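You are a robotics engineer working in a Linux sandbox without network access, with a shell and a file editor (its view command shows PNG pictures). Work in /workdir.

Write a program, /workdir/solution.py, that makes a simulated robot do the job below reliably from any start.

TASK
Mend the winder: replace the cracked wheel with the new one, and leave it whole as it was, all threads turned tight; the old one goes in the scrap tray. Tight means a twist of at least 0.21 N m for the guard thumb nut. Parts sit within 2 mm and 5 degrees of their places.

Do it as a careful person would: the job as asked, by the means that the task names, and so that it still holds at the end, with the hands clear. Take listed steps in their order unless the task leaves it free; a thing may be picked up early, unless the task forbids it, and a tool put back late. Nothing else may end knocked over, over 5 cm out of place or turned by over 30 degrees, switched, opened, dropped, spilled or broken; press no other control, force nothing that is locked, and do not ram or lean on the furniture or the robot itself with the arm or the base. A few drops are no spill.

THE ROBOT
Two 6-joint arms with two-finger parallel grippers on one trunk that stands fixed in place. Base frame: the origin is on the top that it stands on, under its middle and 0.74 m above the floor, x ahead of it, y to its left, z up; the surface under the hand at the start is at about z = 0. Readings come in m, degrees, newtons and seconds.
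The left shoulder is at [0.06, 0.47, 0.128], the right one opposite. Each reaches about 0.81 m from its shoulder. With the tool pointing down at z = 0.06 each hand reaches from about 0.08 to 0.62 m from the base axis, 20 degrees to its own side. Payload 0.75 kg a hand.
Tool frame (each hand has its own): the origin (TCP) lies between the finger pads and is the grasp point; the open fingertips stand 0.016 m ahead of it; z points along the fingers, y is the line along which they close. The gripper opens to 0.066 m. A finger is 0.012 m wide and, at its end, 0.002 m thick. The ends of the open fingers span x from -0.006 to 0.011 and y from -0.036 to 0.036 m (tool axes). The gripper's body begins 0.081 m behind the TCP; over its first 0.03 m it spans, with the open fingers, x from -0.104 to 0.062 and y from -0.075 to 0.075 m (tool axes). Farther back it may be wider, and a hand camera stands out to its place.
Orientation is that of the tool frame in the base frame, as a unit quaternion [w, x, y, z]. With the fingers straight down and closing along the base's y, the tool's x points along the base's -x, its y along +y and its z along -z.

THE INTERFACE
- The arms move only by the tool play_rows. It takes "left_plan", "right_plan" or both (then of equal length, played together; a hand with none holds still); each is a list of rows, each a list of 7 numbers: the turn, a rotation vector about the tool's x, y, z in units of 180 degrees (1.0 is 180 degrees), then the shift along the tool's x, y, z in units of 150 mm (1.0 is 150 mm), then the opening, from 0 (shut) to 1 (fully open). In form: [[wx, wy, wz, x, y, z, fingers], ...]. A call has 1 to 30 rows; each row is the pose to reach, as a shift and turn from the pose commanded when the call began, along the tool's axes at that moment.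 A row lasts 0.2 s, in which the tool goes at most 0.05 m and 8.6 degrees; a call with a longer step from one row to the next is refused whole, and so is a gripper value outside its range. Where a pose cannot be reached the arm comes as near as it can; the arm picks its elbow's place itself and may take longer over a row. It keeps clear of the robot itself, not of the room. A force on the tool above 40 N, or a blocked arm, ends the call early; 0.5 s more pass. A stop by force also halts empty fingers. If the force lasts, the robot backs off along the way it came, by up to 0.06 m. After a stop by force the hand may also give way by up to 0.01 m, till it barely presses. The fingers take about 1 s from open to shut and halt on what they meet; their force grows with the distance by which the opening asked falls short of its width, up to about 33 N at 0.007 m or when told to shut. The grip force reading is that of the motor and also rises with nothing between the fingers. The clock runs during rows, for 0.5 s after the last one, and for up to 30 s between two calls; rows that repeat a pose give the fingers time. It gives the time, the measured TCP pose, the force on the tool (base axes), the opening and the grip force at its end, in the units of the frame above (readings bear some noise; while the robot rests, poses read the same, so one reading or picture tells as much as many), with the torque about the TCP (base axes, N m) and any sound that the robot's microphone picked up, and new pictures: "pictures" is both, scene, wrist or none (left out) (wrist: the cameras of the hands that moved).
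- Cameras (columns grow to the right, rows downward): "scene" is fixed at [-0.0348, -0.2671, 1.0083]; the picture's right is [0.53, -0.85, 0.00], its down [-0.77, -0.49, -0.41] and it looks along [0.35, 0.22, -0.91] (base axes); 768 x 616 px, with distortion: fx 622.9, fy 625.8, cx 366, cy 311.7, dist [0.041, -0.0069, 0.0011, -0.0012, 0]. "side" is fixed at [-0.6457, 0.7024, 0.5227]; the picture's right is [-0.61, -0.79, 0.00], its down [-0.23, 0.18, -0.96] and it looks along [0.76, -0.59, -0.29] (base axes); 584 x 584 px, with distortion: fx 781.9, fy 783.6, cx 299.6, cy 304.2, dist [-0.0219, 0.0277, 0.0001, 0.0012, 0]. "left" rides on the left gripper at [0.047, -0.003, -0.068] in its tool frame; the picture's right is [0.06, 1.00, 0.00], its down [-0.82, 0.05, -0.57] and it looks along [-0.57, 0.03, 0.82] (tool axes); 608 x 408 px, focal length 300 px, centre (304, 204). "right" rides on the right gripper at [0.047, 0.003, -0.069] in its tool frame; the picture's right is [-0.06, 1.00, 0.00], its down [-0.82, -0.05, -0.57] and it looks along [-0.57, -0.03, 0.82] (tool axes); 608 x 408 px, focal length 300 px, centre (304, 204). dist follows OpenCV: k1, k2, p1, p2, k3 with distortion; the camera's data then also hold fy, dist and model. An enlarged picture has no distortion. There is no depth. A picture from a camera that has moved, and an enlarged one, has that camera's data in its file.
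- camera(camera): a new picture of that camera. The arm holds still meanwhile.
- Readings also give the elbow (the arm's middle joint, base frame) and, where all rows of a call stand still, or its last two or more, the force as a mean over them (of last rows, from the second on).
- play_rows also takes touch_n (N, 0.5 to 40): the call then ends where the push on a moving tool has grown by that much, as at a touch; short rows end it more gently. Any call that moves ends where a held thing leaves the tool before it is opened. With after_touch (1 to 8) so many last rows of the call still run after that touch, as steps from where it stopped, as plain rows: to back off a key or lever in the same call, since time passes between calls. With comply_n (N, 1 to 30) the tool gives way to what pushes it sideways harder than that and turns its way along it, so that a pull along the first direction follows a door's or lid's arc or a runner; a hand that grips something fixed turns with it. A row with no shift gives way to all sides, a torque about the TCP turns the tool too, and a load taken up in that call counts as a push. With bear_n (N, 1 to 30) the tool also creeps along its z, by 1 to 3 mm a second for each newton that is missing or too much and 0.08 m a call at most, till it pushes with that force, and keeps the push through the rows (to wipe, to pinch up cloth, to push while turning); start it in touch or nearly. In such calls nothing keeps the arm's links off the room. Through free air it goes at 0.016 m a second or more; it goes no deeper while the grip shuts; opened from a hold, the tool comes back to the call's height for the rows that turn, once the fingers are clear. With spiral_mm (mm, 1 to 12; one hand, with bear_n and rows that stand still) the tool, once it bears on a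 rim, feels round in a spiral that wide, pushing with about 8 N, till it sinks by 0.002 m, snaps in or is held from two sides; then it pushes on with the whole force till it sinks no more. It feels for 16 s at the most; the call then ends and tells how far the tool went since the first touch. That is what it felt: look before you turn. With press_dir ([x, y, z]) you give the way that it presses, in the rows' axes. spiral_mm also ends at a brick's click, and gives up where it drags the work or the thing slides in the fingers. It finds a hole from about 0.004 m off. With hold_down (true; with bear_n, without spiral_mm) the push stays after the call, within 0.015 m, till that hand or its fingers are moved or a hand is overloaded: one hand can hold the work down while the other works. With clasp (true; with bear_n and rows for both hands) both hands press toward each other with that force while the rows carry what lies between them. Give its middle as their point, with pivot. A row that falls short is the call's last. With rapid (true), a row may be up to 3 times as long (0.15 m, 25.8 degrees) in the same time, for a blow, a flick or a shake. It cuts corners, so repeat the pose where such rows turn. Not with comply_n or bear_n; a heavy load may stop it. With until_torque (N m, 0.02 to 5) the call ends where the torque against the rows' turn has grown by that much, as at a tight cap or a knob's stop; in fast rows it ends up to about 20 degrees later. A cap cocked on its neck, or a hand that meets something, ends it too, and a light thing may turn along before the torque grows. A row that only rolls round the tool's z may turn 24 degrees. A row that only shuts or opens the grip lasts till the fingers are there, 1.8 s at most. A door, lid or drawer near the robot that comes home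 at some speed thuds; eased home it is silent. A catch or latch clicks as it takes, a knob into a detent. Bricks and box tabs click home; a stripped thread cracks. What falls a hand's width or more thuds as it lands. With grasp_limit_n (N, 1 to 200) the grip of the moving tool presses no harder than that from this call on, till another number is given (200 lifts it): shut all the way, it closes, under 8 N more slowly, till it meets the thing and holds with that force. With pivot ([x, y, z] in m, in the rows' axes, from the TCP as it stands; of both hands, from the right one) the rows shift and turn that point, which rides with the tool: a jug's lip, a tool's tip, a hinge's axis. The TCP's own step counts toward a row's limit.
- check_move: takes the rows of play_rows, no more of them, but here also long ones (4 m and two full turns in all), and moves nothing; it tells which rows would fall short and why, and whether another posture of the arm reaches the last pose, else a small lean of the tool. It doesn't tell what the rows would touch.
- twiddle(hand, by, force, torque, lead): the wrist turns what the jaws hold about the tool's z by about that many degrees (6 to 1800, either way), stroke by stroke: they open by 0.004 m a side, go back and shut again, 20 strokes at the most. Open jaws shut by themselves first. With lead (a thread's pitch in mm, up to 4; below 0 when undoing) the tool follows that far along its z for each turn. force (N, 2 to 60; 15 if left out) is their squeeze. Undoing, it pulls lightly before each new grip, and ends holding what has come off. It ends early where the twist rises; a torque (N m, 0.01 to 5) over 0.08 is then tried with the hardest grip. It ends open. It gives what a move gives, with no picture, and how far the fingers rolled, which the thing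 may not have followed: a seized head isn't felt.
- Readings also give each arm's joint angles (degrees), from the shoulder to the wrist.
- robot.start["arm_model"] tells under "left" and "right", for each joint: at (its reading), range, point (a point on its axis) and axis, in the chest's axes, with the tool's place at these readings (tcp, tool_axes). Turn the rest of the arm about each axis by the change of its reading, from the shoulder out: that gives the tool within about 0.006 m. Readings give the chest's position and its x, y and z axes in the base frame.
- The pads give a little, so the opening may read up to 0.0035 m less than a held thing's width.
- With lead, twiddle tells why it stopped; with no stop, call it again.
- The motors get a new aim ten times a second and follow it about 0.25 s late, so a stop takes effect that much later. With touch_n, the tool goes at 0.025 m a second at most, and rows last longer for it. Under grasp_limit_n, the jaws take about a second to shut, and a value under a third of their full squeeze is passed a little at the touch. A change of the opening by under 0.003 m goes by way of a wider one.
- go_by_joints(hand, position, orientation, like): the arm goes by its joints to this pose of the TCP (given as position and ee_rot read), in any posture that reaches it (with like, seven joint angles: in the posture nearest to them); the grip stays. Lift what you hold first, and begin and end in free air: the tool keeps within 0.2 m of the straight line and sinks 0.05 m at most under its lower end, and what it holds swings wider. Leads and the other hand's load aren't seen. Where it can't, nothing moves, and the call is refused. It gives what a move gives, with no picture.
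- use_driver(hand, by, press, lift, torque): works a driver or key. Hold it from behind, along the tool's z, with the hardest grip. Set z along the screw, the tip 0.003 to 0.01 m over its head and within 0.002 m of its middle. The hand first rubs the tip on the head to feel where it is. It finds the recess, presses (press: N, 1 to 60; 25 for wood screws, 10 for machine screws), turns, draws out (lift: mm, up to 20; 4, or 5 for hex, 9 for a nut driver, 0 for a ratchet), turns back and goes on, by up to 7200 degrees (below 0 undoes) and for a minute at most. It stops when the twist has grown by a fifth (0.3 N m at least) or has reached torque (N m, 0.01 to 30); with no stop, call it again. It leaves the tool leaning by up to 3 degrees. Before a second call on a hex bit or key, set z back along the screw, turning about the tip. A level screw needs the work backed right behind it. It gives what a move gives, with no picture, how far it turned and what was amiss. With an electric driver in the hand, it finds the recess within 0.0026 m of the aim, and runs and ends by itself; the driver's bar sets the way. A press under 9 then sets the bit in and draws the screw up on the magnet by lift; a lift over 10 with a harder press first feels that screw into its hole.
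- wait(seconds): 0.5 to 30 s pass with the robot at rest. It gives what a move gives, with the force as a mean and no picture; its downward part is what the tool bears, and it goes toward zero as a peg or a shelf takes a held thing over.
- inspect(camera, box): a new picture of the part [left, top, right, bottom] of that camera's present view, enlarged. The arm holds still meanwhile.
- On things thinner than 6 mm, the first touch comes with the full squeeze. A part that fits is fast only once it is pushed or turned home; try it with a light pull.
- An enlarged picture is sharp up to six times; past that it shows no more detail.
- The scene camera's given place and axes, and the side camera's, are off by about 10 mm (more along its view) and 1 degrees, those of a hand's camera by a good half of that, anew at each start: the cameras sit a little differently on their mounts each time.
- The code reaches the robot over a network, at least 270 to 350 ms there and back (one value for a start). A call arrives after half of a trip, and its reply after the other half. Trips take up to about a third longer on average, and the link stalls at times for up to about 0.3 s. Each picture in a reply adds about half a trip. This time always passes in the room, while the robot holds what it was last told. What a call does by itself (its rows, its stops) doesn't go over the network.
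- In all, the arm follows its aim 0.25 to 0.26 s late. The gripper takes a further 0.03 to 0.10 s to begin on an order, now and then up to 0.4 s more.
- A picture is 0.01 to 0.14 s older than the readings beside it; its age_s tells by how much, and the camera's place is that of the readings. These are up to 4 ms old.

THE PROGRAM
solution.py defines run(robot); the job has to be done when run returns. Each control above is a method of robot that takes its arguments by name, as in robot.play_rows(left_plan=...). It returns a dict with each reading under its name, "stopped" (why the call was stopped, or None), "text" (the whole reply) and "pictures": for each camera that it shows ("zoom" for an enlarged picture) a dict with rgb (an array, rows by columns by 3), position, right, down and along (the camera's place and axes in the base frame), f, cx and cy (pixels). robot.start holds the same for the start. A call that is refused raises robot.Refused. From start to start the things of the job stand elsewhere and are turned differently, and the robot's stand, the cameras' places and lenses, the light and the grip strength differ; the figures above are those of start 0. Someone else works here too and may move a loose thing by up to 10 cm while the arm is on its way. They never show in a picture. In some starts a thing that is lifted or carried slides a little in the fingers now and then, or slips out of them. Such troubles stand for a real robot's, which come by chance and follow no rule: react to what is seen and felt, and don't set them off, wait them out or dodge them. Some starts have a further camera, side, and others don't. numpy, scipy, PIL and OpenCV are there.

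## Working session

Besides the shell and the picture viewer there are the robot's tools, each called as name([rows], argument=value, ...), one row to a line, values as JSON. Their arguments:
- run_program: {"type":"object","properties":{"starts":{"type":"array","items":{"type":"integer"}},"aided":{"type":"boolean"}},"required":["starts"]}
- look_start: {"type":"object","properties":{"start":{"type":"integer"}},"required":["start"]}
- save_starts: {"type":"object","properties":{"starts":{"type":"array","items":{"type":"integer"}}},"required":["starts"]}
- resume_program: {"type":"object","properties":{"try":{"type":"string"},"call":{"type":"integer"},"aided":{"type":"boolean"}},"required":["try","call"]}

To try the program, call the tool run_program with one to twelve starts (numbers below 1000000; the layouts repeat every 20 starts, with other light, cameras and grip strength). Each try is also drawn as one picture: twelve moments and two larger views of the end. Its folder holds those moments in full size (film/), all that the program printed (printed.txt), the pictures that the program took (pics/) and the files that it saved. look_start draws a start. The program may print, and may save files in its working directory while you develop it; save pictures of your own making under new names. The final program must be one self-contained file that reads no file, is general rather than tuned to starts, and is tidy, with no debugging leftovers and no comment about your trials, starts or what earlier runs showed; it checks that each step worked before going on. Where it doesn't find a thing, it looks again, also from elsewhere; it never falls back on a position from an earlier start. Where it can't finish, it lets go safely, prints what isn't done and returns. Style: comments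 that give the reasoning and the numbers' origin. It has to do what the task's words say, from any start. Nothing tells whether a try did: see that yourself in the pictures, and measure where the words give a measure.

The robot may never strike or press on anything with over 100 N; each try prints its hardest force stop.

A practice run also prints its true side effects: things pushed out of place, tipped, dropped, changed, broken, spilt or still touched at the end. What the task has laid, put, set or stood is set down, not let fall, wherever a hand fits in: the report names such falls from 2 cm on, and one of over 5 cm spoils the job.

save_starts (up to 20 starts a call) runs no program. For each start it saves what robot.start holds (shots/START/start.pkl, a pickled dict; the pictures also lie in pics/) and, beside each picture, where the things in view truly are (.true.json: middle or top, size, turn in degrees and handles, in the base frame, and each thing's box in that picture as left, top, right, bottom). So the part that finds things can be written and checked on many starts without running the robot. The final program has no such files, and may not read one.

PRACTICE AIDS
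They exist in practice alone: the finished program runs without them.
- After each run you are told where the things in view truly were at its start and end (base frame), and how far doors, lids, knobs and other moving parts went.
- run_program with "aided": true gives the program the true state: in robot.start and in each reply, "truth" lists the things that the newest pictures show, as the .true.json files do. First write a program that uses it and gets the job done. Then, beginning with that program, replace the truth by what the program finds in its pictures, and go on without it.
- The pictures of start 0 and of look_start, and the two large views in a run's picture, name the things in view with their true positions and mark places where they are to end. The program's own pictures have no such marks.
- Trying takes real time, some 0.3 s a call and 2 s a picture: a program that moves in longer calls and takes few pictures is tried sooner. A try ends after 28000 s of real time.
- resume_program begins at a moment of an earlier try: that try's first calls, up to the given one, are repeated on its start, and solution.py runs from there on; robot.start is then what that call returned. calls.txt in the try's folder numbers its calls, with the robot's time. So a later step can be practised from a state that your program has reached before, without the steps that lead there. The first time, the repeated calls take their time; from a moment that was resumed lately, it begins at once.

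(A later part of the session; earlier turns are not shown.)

```bash
cd /workdir && ls && wc -l src/*.py && cat src/00_head.py src/10_geometry.py src/20_vision.py
```

```text
__pycache__
dev
pics
runs
shots
solution.py
src
start0
view
    7 src/00_head.py
   95 src/10_geometry.py
  234 src/20_vision.py
  100 src/30_things.py
  226 src/40_arm.py
  117 src/50_bench.py
  454 src/60_job.py
 1233 total
"""Mend the bobbin winder."""

import cv2
import numpy as np
from scipy.ndimage import gaussian_filter1d
from scipy.spatial.transform import Rotation

# ---------------------------------------------------------------- geometry

UP = np.array([0.0, 0.0, 1.0])
FINGERS_DOWN = np.diag([-1.0, 1.0, -1.0])


class Trouble(Exception):
    """A step that didn't work and that the step itself can't put right."""


class Slipped(Trouble):
    """The held part has left the fingers."""


def turn(rotvec):
    return Rotation.from_rotvec(rotvec).as_matrix()


def rotvec_of(axes):
    return Rotation.from_matrix(axes).as_rotvec()


def spin(degrees):
    return turn(UP * np.radians(degrees))


def unit(v):
    return v / np.maximum(np.linalg.norm(v, axis=-1, keepdims=True), 1e-12)


def across(v):
    """Length of the horizontal part."""
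    return np.hypot(v[..., 0], v[..., 1])


def bearing(v):
    return np.degrees(np.arctan2(v[1], v[0]))


def wrap(degrees):
    return (degrees + 180) % 360 - 180


def angle_between(a, b):
    return np.degrees(np.arccos(np.clip(unit(a) @ unit(b), -1, 1)))


def swing(a, b):
    """The smallest turn that takes direction a to direction b."""
    return turn(unit(np.cross(a, b)) * np.radians(angle_between(a, b)))


def at_height(p, z):
    return np.array([p[0], p[1], z])


def circle(radius, z=0.0, count=12):
    a = np.arange(count) * 2 * np.pi / count
    return np.c_[radius * np.cos(a), radius * np.sin(a), np.full(count, z)]


def grid(xs, ys, z=0.0):
    return np.array(np.meshgrid(xs, ys, z, indexing="ij")).reshape(3, -1).T


class Pose:
    """A frame: its origin p and its axes, the columns of R."""

    def __init__(self, p=(0, 0, 0), R=np.eye(3)):
        self.p, self.R = np.array(p, float), np.array(R, float)

    def __matmul__(self, other):
        return Pose(self.out(other.p), self.R @ other.R)

    def inverse(self):
        return Pose(-self.R.T @ self.p, self.R.T)

    def out(self, points):
        return np.asarray(points) @ self.R.T + self.p

    def into(self, points):
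        return (np.asarray(points) - self.p) @ self.R

    def shifted(self, by):
        return Pose(self.p + by, self.R)


def upright(R):
    """These tool axes, swung till the fingers point straight down."""
    return swing(R[:, 2], -UP) @ R


def pointing_down(p, yaw):
    return Pose(p, spin(yaw) @ FINGERS_DOWN)

# ---------------------------------------------------------------- seeing
# A colour is a function of hue (degrees), saturation and brightness (0..255)
# that gives 0..1. The things' hues are: guard and spool 3, bench 30, wheel hub
# 43, winder body and paper 55 (pale), tray 218. The ramps leave room for a
# camera's colour cast, for shade and for the lamp's glare.

WOOD_RGB = np.array([120, 90, 58])


def ramp(x, zero, one):
    return np.clip((x - zero) / (one - zero), 0, 1)


def red(h, s, v):
    return ramp(abs(h - 1), 21, 13) * ramp(s, 0.12, 0.25) * ramp(v, 20, 35)


def wood(h, s, v):
    return ramp(h, 10, 18) * ramp(h, 52, 43) * ramp(s, 0.18, 0.32) * ramp(v, 25, 40)


def cream(h, s, v):
    return ramp(h, 28, 38) * ramp(h, 130, 100) * ramp(s, 0.46, 0.36) * ramp(v, 60, 90)


def paper(h, s, v):
    return ramp(s, 0.4, 0.3) * ramp(v, 80, 110)


def steel(h, s, v):
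    return ramp(s, 0.32, 0.2) * ramp(v, 35, 50)


def yellow(h, s, v):
    return ramp(h, 30, 36) * ramp(h, 64, 56) * ramp(s, 0.35, 0.5) * ramp(v, 50, 70)


def black(h, s, v):
    return ramp(v * (1 + 2 * ramp(s, 0.25, 0.6)), 125, 85)


def blue(h, s, v):
    return ramp(abs(h - 218), 35, 20) * ramp(s, 0.15, 0.3)


def but(colour):
    return lambda h, s, v: 1 - colour(h, s, v)


def hue_sat_val(rgb):
    h, s, v = cv2.split(cv2.cvtColor(rgb, cv2.COLOR_RGB2HSV))
    return (h + 60) % 360 - 60, s, v


class View:
    """A picture, freed of distortion, and the pose of the camera that took it."""

    def __init__(self, picture, gains=1.0):
        rgb = picture["rgb"]
        self.focal = np.array([picture["f"], picture.get("fy", picture["f"])], float)
        self.middle = np.array([picture["cx"], picture["cy"]], float) - 0.5
        if np.any(picture.get("dist", 0)):
            lens = np.diag([*self.focal, 1.0])
            lens[:2, 2] = self.middle
            rgb = cv2.undistort(rgb, lens, np.array(picture["dist"], float))
        self.rgb = (rgb * gains).astype(np.float32)
        self.size = np.array(rgb.shape[1::-1])
        axes = np.c_[picture["right"], picture["down"], picture["along"]]
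        self.pose = Pose(picture["position"], Rotation.from_matrix(axes).as_matrix())
        self.masked = np.zeros(rgb.shape[:2], np.uint8)
        self.layers = {}

    def project(self, points):
        q = self.pose.into(points)
        return q[..., :2] / np.maximum(q[..., 2:], 1e-3) * self.focal + self.middle

    def pixels(self, uv):
        """Row and column of each image point, and whether it is in plain view."""
        col, row = np.moveaxis(np.clip(np.rint(uv), 0, self.size - 1).astype(int), -1, 0)
        inside = np.all((uv > 3) & (uv < self.size - 4), axis=-1)
        return row, col, inside & (self.masked[row, col] == 0)

    def mask(self, points):
        """Leave out what lies behind this convex body."""
        uv = np.clip(self.project(points), -1e4, 1e4).astype(np.int32)
        cv2.fillConvexPoly(self.masked, cv2.convexHull(uv), 1)

    def scan(self, marks, spots, axes=np.eye(3)):
        """How well (0..1) a thing would match the picture at each of these spots.

        marks lists colours with the thing's points that must show them. Points
        out of view don't count, but a colour needs a third of its points in view.
        """
        score = np.ones(len(spots))
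        for colour, points in marks:
            if colour not in self.layers:
                self.layers[colour] = colour(*hue_sat_val(cv2.blur(self.rgb, (2, 2))))
            left = np.flatnonzero(score > 0.15)
            row, col, seen = self.pixels(self.project(spots[left, None] + points @ axes.T))
            hits = (self.layers[colour][row, col] * seen).sum(1)
            score[score <= 0.15] = 0
            score[left] *= hits / np.maximum(seen.sum(1), len(points) / 3)
        return score

    def candidates(self, marks, spots, yaws=(0,), count=3):
        """The best matching poses, at least 2 cm apart, with their scores."""
        scores = np.array([self.scan(marks, spots, spin(yaw)) for yaw in yaws])
        score, found = scores.max(0), []
        while len(found) < count and score.max() > 0.2:
            best = score.argmax()
            found.append((Pose(spots[best], spin(yaws[scores[:, best].argmax()])), score[best]))
            score = score * (across(spots - spots[best]) > 0.02)
        return found

    def box_round(self, point, radius):
        """The part of the picture that holds this ball, at most six times enlarged."""
        half_height = radius * self.focal[1] / np.linalg.norm(point - self.pose.p)
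        half = self.size / 2 * np.clip(2 * half_height / self.size[1], 1 / 6, 1)
        middle = np.clip(self.project(point), half, self.size - half)
        return [int(round(edge)) for edge in (*(middle - half), *(middle + half))]

    def edges(self, points, along, outward, inner, outer, reach):
        """Seek the edge between two colours across an outline, up to reach pixels off.

        Gives the edge's image points, their normals, which were in view and which found.
        """
        uv = self.project(points)
        tangent = unit(self.project(points + 1e-4 * along) - uv)
        normal = tangent[:, ::-1] * [1, -1]
        normal *= np.sign(((self.project(points + 1e-4 * outward) - uv) * normal).sum(1))[:, None]
        beside = 5  # colours are judged this many half pixels off an edge, clear of its blur
        steps = np.arange(-2 * reach - beside, 2 * reach + beside + 1) / 2
        line = uv[:, None] + steps[:, None] * normal[:, None]
        profile = sum(cv2.remap(self.rgb, (line + k * tangent[:, None]).astype(np.float32), None,
                                cv2.INTER_LINEAR, borderMode=cv2.BORDER_REPLICATE)
                      for k in (-1, 0, 1)) / 3
        slope = np.linalg.norm(gaussian_filter1d(profile, 1.4, axis=1, order=1), axis=2)
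        hsv = hue_sat_val(profile)
        match = np.roll(inner(*hsv), beside, 1) * np.roll(outer(*hsv), -beside, 1)
        peak = (slope >= np.roll(slope, 1, 1)) & (slope > np.roll(slope, -1, 1))
        score = slope * match * (peak & (match > 0.25)) * (1 - 0.5 * (steps / (reach + 1)) ** 2)
        best = score[:, beside:-beside].argmax(1) + beside
        each = np.arange(len(best))
        # Blur mixes light, not grey levels: the true edge is where the light changes fastest.
        light = np.linalg.norm(gaussian_filter1d(profile ** 2.2, 1.4, axis=1, order=1), axis=2)
        top = best + light[each[:, None], best[:, None] + [-2, -1, 0, 1, 2]].argmax(1) - 2
        a, b, c = (light[each, top + k] for k in (-1, 0, 1))
        offset = steps[top] + np.clip(0.25 * (a - c) / np.minimum(a - 2 * b + c, -1e-6), -0.5, 0.5)
        edge = uv + offset[:, None] * normal
        seen = self.pixels(uv)[2]
        return edge, normal, seen, seen & self.pixels(edge)[2] & (score[each, best] > 1.0)

    def fit(self, outline, guess, shift_doubt, turn_doubt, reach=12):
        """Move a thing from its guessed pose till its outline lies on the picture's edges.

        outline(eye) lists, as seen from eye in the thing's frame, stretches of
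        (points, along, outward, inner colour, outer colour). The doubts (m and
        degrees, for all or each axis) say how firmly the guess holds. Gives the
        pose and the share of the visible outline that was found in its place.
        """
        doubt = np.r_[np.ones(3) * shift_doubt, np.ones(3) * np.radians(turn_doubt)]
        pose = guess
        for reach in [r for r in (reach, reach // 2, reach // 2, reach // 4) if r > 3] + [3, 3]:
            stretches = [s for s in outline(pose.into(self.pose.p)) if len(s[0])]
            points = np.vstack([s[0] for s in stretches])
            edge, normal, seen, found = map(np.concatenate, zip(*(
                self.edges(pose.out(p), t @ pose.R.T, n @ pose.R.T, inner, outer, reach)
                for p, t, n, inner, outer in stretches)))
            for leniency in np.geomspace(reach / 2, reach / 6, 5):
                world = pose.out(points)
                uv = self.project(world)
                miss = ((uv - edge) * normal).sum(1)
                gain = np.stack([((self.project(world + 1e-5 * axis) - uv) * normal).sum(1) / 1e-5
                                 for axis in np.eye(3)], 1)
                slopes = np.c_[gain, np.cross(world - pose.p, gain)] * doubt
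                weight = found / (1 + (miss / leniency) ** 2) ** 2
                strayed = np.r_[pose.p - guess.p, rotvec_of(pose.R @ guess.R.T)] / doubt
                step = -doubt * np.linalg.solve((slopes.T * weight) @ slopes + np.eye(6),
                                                slopes.T @ (weight * miss) + strayed)
                pose = Pose(pose.p + step[:3], turn(step[3:]) @ pose.R)
        return pose, (found & (abs(miss) < 1.2)).sum() / max(seen.sum(), 30)


class Camera:
    def __init__(self, robot, name):
        self.robot, self.name, self.gains = robot, name, 1.0

    def look(self, box=None):
        """A new picture; box enlarges a part of it."""
        if box is None:
            return View(self.robot.camera(camera=self.name)["pictures"][self.name], self.gains)
        return View(self.robot.inspect(camera=self.name, box=box)["pictures"]["zoom"], self.gains)

    def balance(self, view, bench_points):
        """Undo a strong colour cast, judged by points that mostly show the bench."""
        row, col, seen = view.pixels(view.project(bench_points))
        if seen.sum() > 50:
            cast = np.log(np.median(view.rgb[row, col][seen], 0) / WOOD_RGB + 1e-3)
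            if np.ptp(cast) > 0.3:  # grain and sheen account for up to 0.15
                self.gains = self.gains * np.exp(cast.mean() - cast)


def rim(radius, z, inner, outer, eye=None, middle=(0, 0), count=72):
    """Outline of a level circle; given eye, only its arc that stands against the background."""
    outward = circle(1.0, 0.0, count)
    points = radius * outward + [*middle, z]
    if eye is not None:
        free = ((eye - points) * outward).sum(1) < 0
        points, outward = points[free], outward[free]
    return points, np.cross(UP, outward), outward, inner, outer


def flank(start, end, radius, side, inner, outer, eye, count):
    """Outline, on the given side, of a round bar that runs from start to end."""
    start, end = np.array(start, float), np.array(end, float)
    along = unit(end - start)
    sight = eye - start - along * ((eye - start) @ along)
    sideways = unit(np.cross(along, sight))
    share = min(radius / np.linalg.norm(sight), 1.0)
    outward = unit(sight) * share + sideways * np.sign(sideways @ side) * np.sqrt(1 - share ** 2)
    return (np.linspace(start, end, count) + radius * outward,
            np.tile(along, (count, 1)), np.tile(outward, (count, 1)), inner, outer)



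def polygon(corners, inner, outer, count):
    """Outline of a flat, convex shape; outer gives the colour beyond each of its sides."""
    corners = np.array(corners, float)
    stretches = []
    for start, end, beyond in zip(corners, np.roll(corners, -1, 0), outer):
        points = np.linspace(start, end, count + 4)[2:-2]
        stretches.append((points, np.tile(unit(end - start), (count, 1)),
                          np.tile(unit((start + end) / 2 - corners.mean(0)), (count, 1)), inner, beyond))
    return stretches
```

```bash
cd /workdir && cat src/30_things.py src/40_arm.py
```

```text
# ---------------------------------------------------------------- the things
# Sizes are measured from enlarged pictures. The winder's frame lies on the
# bench under the spindle, with y toward the spool. The leaflet's lies under
# the middle of its ridge, with x away from its printed face.

BODY_X, BODY_Y, BODY_TOP, BODY_ROUNDING = (-0.0475, 0.0475), (-0.0798, 0.120), 0.0472, 0.009
SPOOL, SPOOL_RADIUS, SPOOL_TOP = (0.020, 0.0951), 0.0119, 0.0866
BOBBIN, BOBBIN_RADIUS, BOBBIN_TOP = (-0.020, -0.062), 0.0099, 0.0627
SPINDLE_TIP, PITCH, THREAD_TRAVEL = 0.0925, 0.00125, 0.0075
TRAY_X, TRAY_Y, TRAY_RIM, TRAY_WALL, TRAY_FLOOR = (-0.05, 0.05), (-0.065, 0.065), 0.025, 0.007, 0.004
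LEAFLET_FOOT, LEAFLET_END, LEAFLET_RIDGE = 0.0965, 0.21, 0.265


def border(xs, ys, z, grow=0.0):
    """Points round a rectangle that is grown by that much."""
    (x0, x1), (y0, y1) = np.add(xs, (-grow, grow)), np.add(ys, (-grow, grow))
    return np.vstack([grid((x0, x1), np.linspace(y0, y1, 9), z), grid(np.linspace(x0, x1, 6)[1:-1], (y0, y1), z)])


def winder_outline(eye):
    """The body's rounded upper edges, the spool and the bobbin."""
    r = BODY_ROUNDING
    (x0, x1), (y0, y1), z = np.add(BODY_X, (r, -r)), np.add(BODY_Y, (r, -r)), BODY_TOP - r
    stretches = []
    for start, end, side, count in (((x0, y0, z), (x0, y1, z), (-1, 0, 0), 50),
                                    ((x1, y0, z), (x1, y1, z), (1, 0, 0), 50),
                                    ((x0, y0, z), (x1, y0, z), (0, -1, 0), 25),
                                    ((x0, y1, z), (x1, y1, z), (0, 1, 0), 25)):
        if (eye - start) @ side < r:  # else the wall below this edge shows, and hides its outline
            stretches.append(flank(start, end, r, side + 0.2 * UP, cream, wood, eye, count))
    sideways = np.cross(UP, eye - [*SPOOL, 0])
    if across(sideways) > 0.03:
        stretches += [flank((*SPOOL, 0.054), (*SPOOL, 0.084), SPOOL_RADIUS, side, red, but(red), eye, 10)
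                      for side in (sideways, -sideways)]
    return stretches + [rim(SPOOL_RADIUS, SPOOL_TOP, red, but(red), eye, SPOOL, 36),
                        rim(BOBBIN_RADIUS, BOBBIN_TOP, steel, but(steel), eye, BOBBIN, 36)]


def tray_outline(eye):
    corners = grid(TRAY_X, TRAY_Y, TRAY_RIM - 0.001)[[0, 1, 3, 2]]
    sides = polygon(corners, blue, [but(blue)] * 4, 20)
    return [side for side in sides if (eye - side[0][0]) @ side[2][0] < 0]


def on_leaflet(ys, heights):
    points = grid(0.0, ys, heights)
    points[:, 0] = LEAFLET_FOOT * (points[:, 2] / LEAFLET_RIDGE - 1)
    return points


def leaflet_outline(eye):
    corners = on_leaflet((-LEAFLET_END, LEAFLET_END), (0.0, LEAFLET_RIDGE))[[0, 2, 3, 1]]
    return polygon(corners, paper, [wood] + [but(paper)] * 3, 30)


WINDER_MARKS = [(cream, border(BODY_X, BODY_Y, BODY_TOP, -0.008)),
                (but(cream), border(BODY_X, BODY_Y, 0.02, 0.02))]
SPOOL_MARK = (red, circle(0.007, SPOOL_TOP - 0.003, 8) + [*SPOOL, 0])
TRAY_MARKS = [(blue, border(TRAY_X, TRAY_Y, TRAY_RIM, -0.008)),
              (but(blue), border(TRAY_X, TRAY_Y, 0.015, 0.012))]
LEAFLET_MARKS = [(paper, on_leaflet(np.linspace(-0.195, 0.195, 9), (0.015, 0.12))),
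                 (wood, grid(-LEAFLET_FOOT - 0.015, np.linspace(-0.2, 0.2, 12))),
                 (but(paper), on_leaflet((-0.23, 0.23), (0.01, 0.04, 0.08, 0.14, 0.2))),
                 (paper, on_leaflet((-0.195, 0.195), (0.04, 0.08, 0.14, 0.2)))]
LEAFLET_HULL = np.vstack([on_leaflet((-LEAFLET_END, LEAFLET_END), (0.0, LEAFLET_RIDGE)),
                          grid(LEAFLET_FOOT, (-LEAFLET_END, LEAFLET_END))])


class Part:
    """A round part of the stack. Its frame lies in the middle of its top face."""

    def __init__(self, name, radius, height, bore, seated_top, bite, marks, outline):
        self.name, self.radius, self.height, self.seated_top = name, radius, height, seated_top
        self.bore = bore  # how far the bore reaches down from the top face
        self.grasped = Pose((0, 0, bite), FINGERS_DOWN)  # its place in the tool frame, as aimed for
        self.opening = min(2 * radius + 0.016, FULL_OPENING)
        self.marks, self.outline = marks, outline
        self.pose = None  # where it was last seen or left; None while in a hand or out of sight

    def hull(self, margin=0.001):
        return np.vstack([circle(self.radius + margin, z, 24) for z in (margin, -self.height)])


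def make_nut():
    return Part("thumb nut", 0.0150, 0.0145, 0.0145, 0.0865, 0.0055,
                [(steel, np.vstack([circle(0.008), circle(0.012)])), (but(steel), circle(0.0205, -0.004, 16))],
                lambda eye: [rim(0.0152, -0.0004, steel, but(steel))])


def make_guard():
    return Part("guard", 0.029, 0.026, 0.003, 0.072, 0.002,
                [(red, np.vstack([circle(0.021), circle(0.026)])), (but(red), circle(0.037, -0.008, 16))],
                lambda eye: [rim(0.029, -0.0005, red, but(red), eye if across(eye) > 0.059 else None, count=90)])


def make_wheel(name, tyre):
    return Part(name, 0.019, 0.013, 0.013, 0.0645, 0.0065,
                [(yellow, circle(0.009)), (tyre, circle(0.016)), (but(tyre), circle(0.027, -0.005, 16))],
                lambda eye: [rim(0.0129, 0.0, yellow, tyre), rim(0.019, -0.001, tyre, but(tyre), eye)])

# ---------------------------------------------------------------- an arm

FULL_OPENING = 0.066
WRIST = 0.200     # behind the TCP; this and the next from robot.start["arm_model"]
STRETCH = 0.606   # shoulder to wrist with a straight elbow
ROLL_LIMIT = 155  # the last joint stops at 175 degrees either way


def finger_edges(opening, side):
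    """Tip corner and upward direction of a finger's front and back edge, in the tool frame."""
    flip, gap = np.array([1, side, 1]), np.array([0, opening / 2, 0])
    return ((gap + [0.0080, 0.0003, 0.0172]) * flip, flip * [0.160, 0.545, -1],
            (gap + [-0.0019, 0.0, 0.0156]) * flip, flip * [-0.366, 0.105, -1])


def fingers_outline(opening):
    stretches = []
    for side in (-1, 1):
        front, up_front, back, up_back = finger_edges(opening, side)
        for start, end, outward, count in (
                (front + 0.002 * up_front, front + 0.022 * up_front, (1, side, 0), 25),
                (back + 0.002 * up_back, back + 0.030 * up_back, (0, -side, 0), 25),
                (0.85 * front + 0.15 * back, 0.15 * front + 0.85 * back, (0, -side, 0.3), 10)):
            stretches.append((np.linspace(start, end, count), np.tile(unit(end - start), (count, 1)),
                              np.tile(outward, (count, 1)), black, but(black)))
    return lambda eye: stretches


def finger_hull(opening, side):
    """A finger is a wedge: 12 mm wide at its tip, 56 by 30 mm at its root."""
    return np.vstack([grid((-0.003, 0.009), side * (opening / 2 + np.array([-0.0005, 0.003])), 0.0175),
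                      grid((-0.028, 0.028), side * (opening / 2 + np.array([0.004, 0.033])), -0.045)])


def hand_points(opening):
    """Points on the fingers, their rail, the camera, its mount and the wrist, in the tool frame."""
    fingers = [np.linspace(*np.split(finger_hull(opening, side), 2), 8).reshape(-1, 3) for side in (-1, 1)]
    return np.vstack(fingers + [border((-0.02, 0.02), (-0.076, 0.076), -0.068),
                                grid((0.045, 0.065), (-0.012, 0.012), -0.066),
                                grid((-0.06, -0.083, -0.106), (-0.025, 0, 0.025), (-0.081, -0.125)),
                                circle(0.045, -0.14), circle(0.045, -0.2)])


class Arm:
    """One arm. Poses given to and by it are true ones, as far as its camera has shown.

    The motors' readings are off by millimetres and degrees, but by the same
    amount in the same posture. That error is measured against the winder.
    """

    def __init__(self, robot, side):
        self.robot, self.side, self.camera = robot, side, Camera(robot, side)
        self.shoulder = np.add(robot.start["chest position"], robot.start["arm_model"][side]["point"][1])
        self.load, self.held = None, None  # the part in the fingers, and its pose in the tool frame
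        self.note(robot.start)
        self.aim = self.read  # what the motors are told
        self.grip = 1.0
        self.full_view = View(robot.start["pictures"][side])
        self.mount = self.full_view.pose = self.read.inverse() @ self.full_view.pose
        self.calibrated = False
        self.shift_error, self.turn_error = np.zeros(3), np.zeros(3)

    def note(self, reply):
        w, x, y, z = reply[self.side + "_ee_rot"]
        self.read = Pose(reply[self.side + "_position"], Rotation.from_quat([x, y, z, w]).as_matrix())
        self.opening = reply[self.side + "_opening"]
        self.moment = reply[self.side + "_moment"][2]

    # -- where the tool is

    def heading(self, p):
        return bearing(p - self.shoulder)

    @property
    def tool(self):
        # The turn error comes from the arm's joints, so it swings round with the arm.
        error = turn(spin(self.heading(self.read.p)) @ self.turn_error)
        return Pose(self.read.p + self.shift_error, error @ self.read.R)

    def reading_for(self, pose):
        p = pose.p - self.shift_error
        return Pose(p, turn(spin(self.heading(p)) @ self.turn_error).T @ pose.R)

    def correct(self, true):
        """Take this as the tool's true pose at the present readings."""
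        self.shift_error = true.p - self.read.p
        self.turn_error = spin(-self.heading(self.read.p)) @ rotvec_of(true.R @ self.read.R.T)

    def roll(self, pose):
        """The last joint's angle."""
        return wrap(bearing(np.cross(pose.R[:, 1], UP)) - self.heading(pose.p))

    def slack(self, pose):
        """By how much the arm could stretch farther than this pose needs."""
        return STRETCH - np.linalg.norm(self.reading_for(pose).out([0, 0, -WRIST]) - self.shoulder)

    def reaches(self, p):
        """Whether the fingers can point straight down there, with the elbow still well bent."""
        return self.slack(pointing_down(p, 0)) > 0.02

    def within_reach(self, pose):
        """The pose, leant toward the shoulder if the wrist would be too far out."""
        reading = self.reading_for(pose)
        back, home = -reading.R[:, 2], self.shoulder - reading.p
        far = np.linalg.norm(home)
        widest = np.arccos(np.clip((far ** 2 + WRIST ** 2 - (STRETCH - 0.012) ** 2) / (2 * far * WRIST), -1, 1))
        lean = max(np.radians(angle_between(back, home)) - widest, 0)
        return Pose(pose.p, turn(unit(np.cross(back, home)) * lean) @ pose.R)

    # -- its camera

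    def look(self, box=None):
        view = self.camera.look(box)
        view.pose = self.tool @ self.mount
        for side in (-1, 1):
            view.mask(self.tool.out(finger_hull(self.opening, side)))
        return view

    def calibrate(self):
        """Find where the camera sits on the hand, from how it sees the empty fingers."""
        view = self.camera.look()
        view.pose = self.mount
        fingers, share = view.fit(fingers_outline(self.opening), Pose(), 0.006, 0.6, reach=48)
        if share > 0.75 and np.linalg.norm(fingers.p) < 0.025:
            self.mount = self.full_view.pose = fingers.inverse() @ self.mount
            self.calibrated = True
        return self.calibrated

    # -- moving

    def play(self, aims, **options):
        """Send the motors through these aims, one a row. Tells whether all rows ran."""
        for first in range(0, len(aims), 30):
            batch = aims[first:first + 30]
            steps = [self.aim.inverse() @ aim for aim in batch]
            rows = [[*(rotvec_of(s.R) / np.pi).tolist(), *(s.p / 0.15).tolist(), self.grip] for s in steps]
            reply = self.robot.play_rows(**{self.side + "_plan": rows}, **options)
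            self.note(reply)
            if not reply["stopped"]:
                self.aim = batch[-1]
            elif "line" in reply["stopped"]:  # after a touch, the aim is level with the tool on the rows' line
                way = unit(batch[-1].p - self.aim.p)
                self.aim = self.aim.shifted(way * ((self.read.p - self.aim.p) @ way))
            else:
                self.aim = self.read
            self.check_load()
            if reply["stopped"]:
                return False
        return True

    def check_load(self):
        if self.load and self.opening < 2 * self.load.radius - 0.008:
            part, self.load = self.load, None
            part.pose = self.tool @ self.held
            raise Slipped(f"the {part.name} slipped out of the fingers")

    def line(self, start, end, step):
        """Poses from start to end; the tool rolls the way that its last joint allows."""
        yaw = (self.heading(end.p) + self.roll(end)) - (self.heading(start.p) + self.roll(start))
        lean = rotvec_of(spin(-yaw) @ end.R @ start.R.T)
        swept = abs(yaw) + np.degrees(np.linalg.norm(lean))
        count = int(max(np.linalg.norm(end.p - start.p) / step, swept / 7)) + 1
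        return [Pose(start.p + k * (end.p - start.p), spin(k * yaw) @ turn(k * lean) @ start.R)
                for k in np.arange(1, count + 1) / count]

    def go(self, *poses, step=0.025, **options):
        aims = [self.aim]
        for pose in poses:
            aims += self.line(aims[-1], self.reading_for(self.within_reach(pose)), step)
        return self.play(aims[1:], **options)

    def shift(self, by, step=0.006, **options):
        return self.play(self.line(self.aim, self.aim.shifted(by), step), **options)

    def nudge(self, pose):
        """Move the aim by what is still missing, which makes up for sag and friction."""
        now = self.tool
        self.play(self.line(self.aim, Pose(self.aim.p + pose.p - now.p, pose.R @ now.R.T @ self.aim.R), 0.006))

    def centre(self, pose, tolerance):
        """Bring the tool over this pose. Its height stays, as reversing that upsets the rest."""
        for _ in range(6):
            if across(self.tool.p - pose.p) < tolerance and angle_between(self.tool.R[:, 2], pose.R[:, 2]) < 1:
                break
            self.nudge(Pose(at_height(pose.p, self.tool.p[2]), pose.R))

    def lower(self, pose):
        """Go down to this pose in steps, each of which makes up for the sideways error."""
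        stuck = 0.0
        while self.tool.p[2] > pose.p[2] + 0.0012 and stuck < 0.03:  # friction alone holds back 0.02 m
            height = self.tool.p[2]
            drop = min(height - pose.p[2], 0.006)
            self.nudge(Pose(at_height(pose.p, height - drop), pose.R))
            stuck = stuck + drop if height - self.tool.p[2] < 0.0005 else 0.0

    def sink(self, height, force):
        """Go straight down till something bears the tool, as is expected at this height.

        Friction can feel like a touch, so an early one counts only if it comes
        again. Tells by how much the tool has stayed above the height.
        """
        for _ in range(6):
            before = self.tool.p[2]
            free = self.shift(-UP * (max(before - height, 0) + 0.016), step=0.004, touch_n=force)
            left = self.tool.p[2] - height
            if left < -0.008 or not free and (left < 0.0015 or before - self.tool.p[2] < 0.001):
                break
        return left

    def twist(self, degrees, rise=0.0, rest=0, **options):
        """Roll about the fingers' axis, anticlockwise from above, and then stand still for some rows."""
        count = int(abs(degrees) / 23.5) + 1  # a row that only rolls may turn 24 degrees
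        aims = [self.aim @ Pose((0, 0, -rise * k), spin(-degrees * k)) for k in np.arange(1, count + 1) / count]
        return self.play(aims + aims[-1:] * rest, **options)

    def open(self, opening):
        if self.load:
            self.load.pose, self.load = self.tool @ self.held, None
        self.grip = opening / FULL_OPENING
        self.play([self.aim])

    def shut_on(self, part):
        """Tells whether the fingers have stopped at the part's width; the pads give 0.0035 m at most."""
        self.open(0.0)
        return -0.005 < self.opening - 2 * part.radius < 0.002
```

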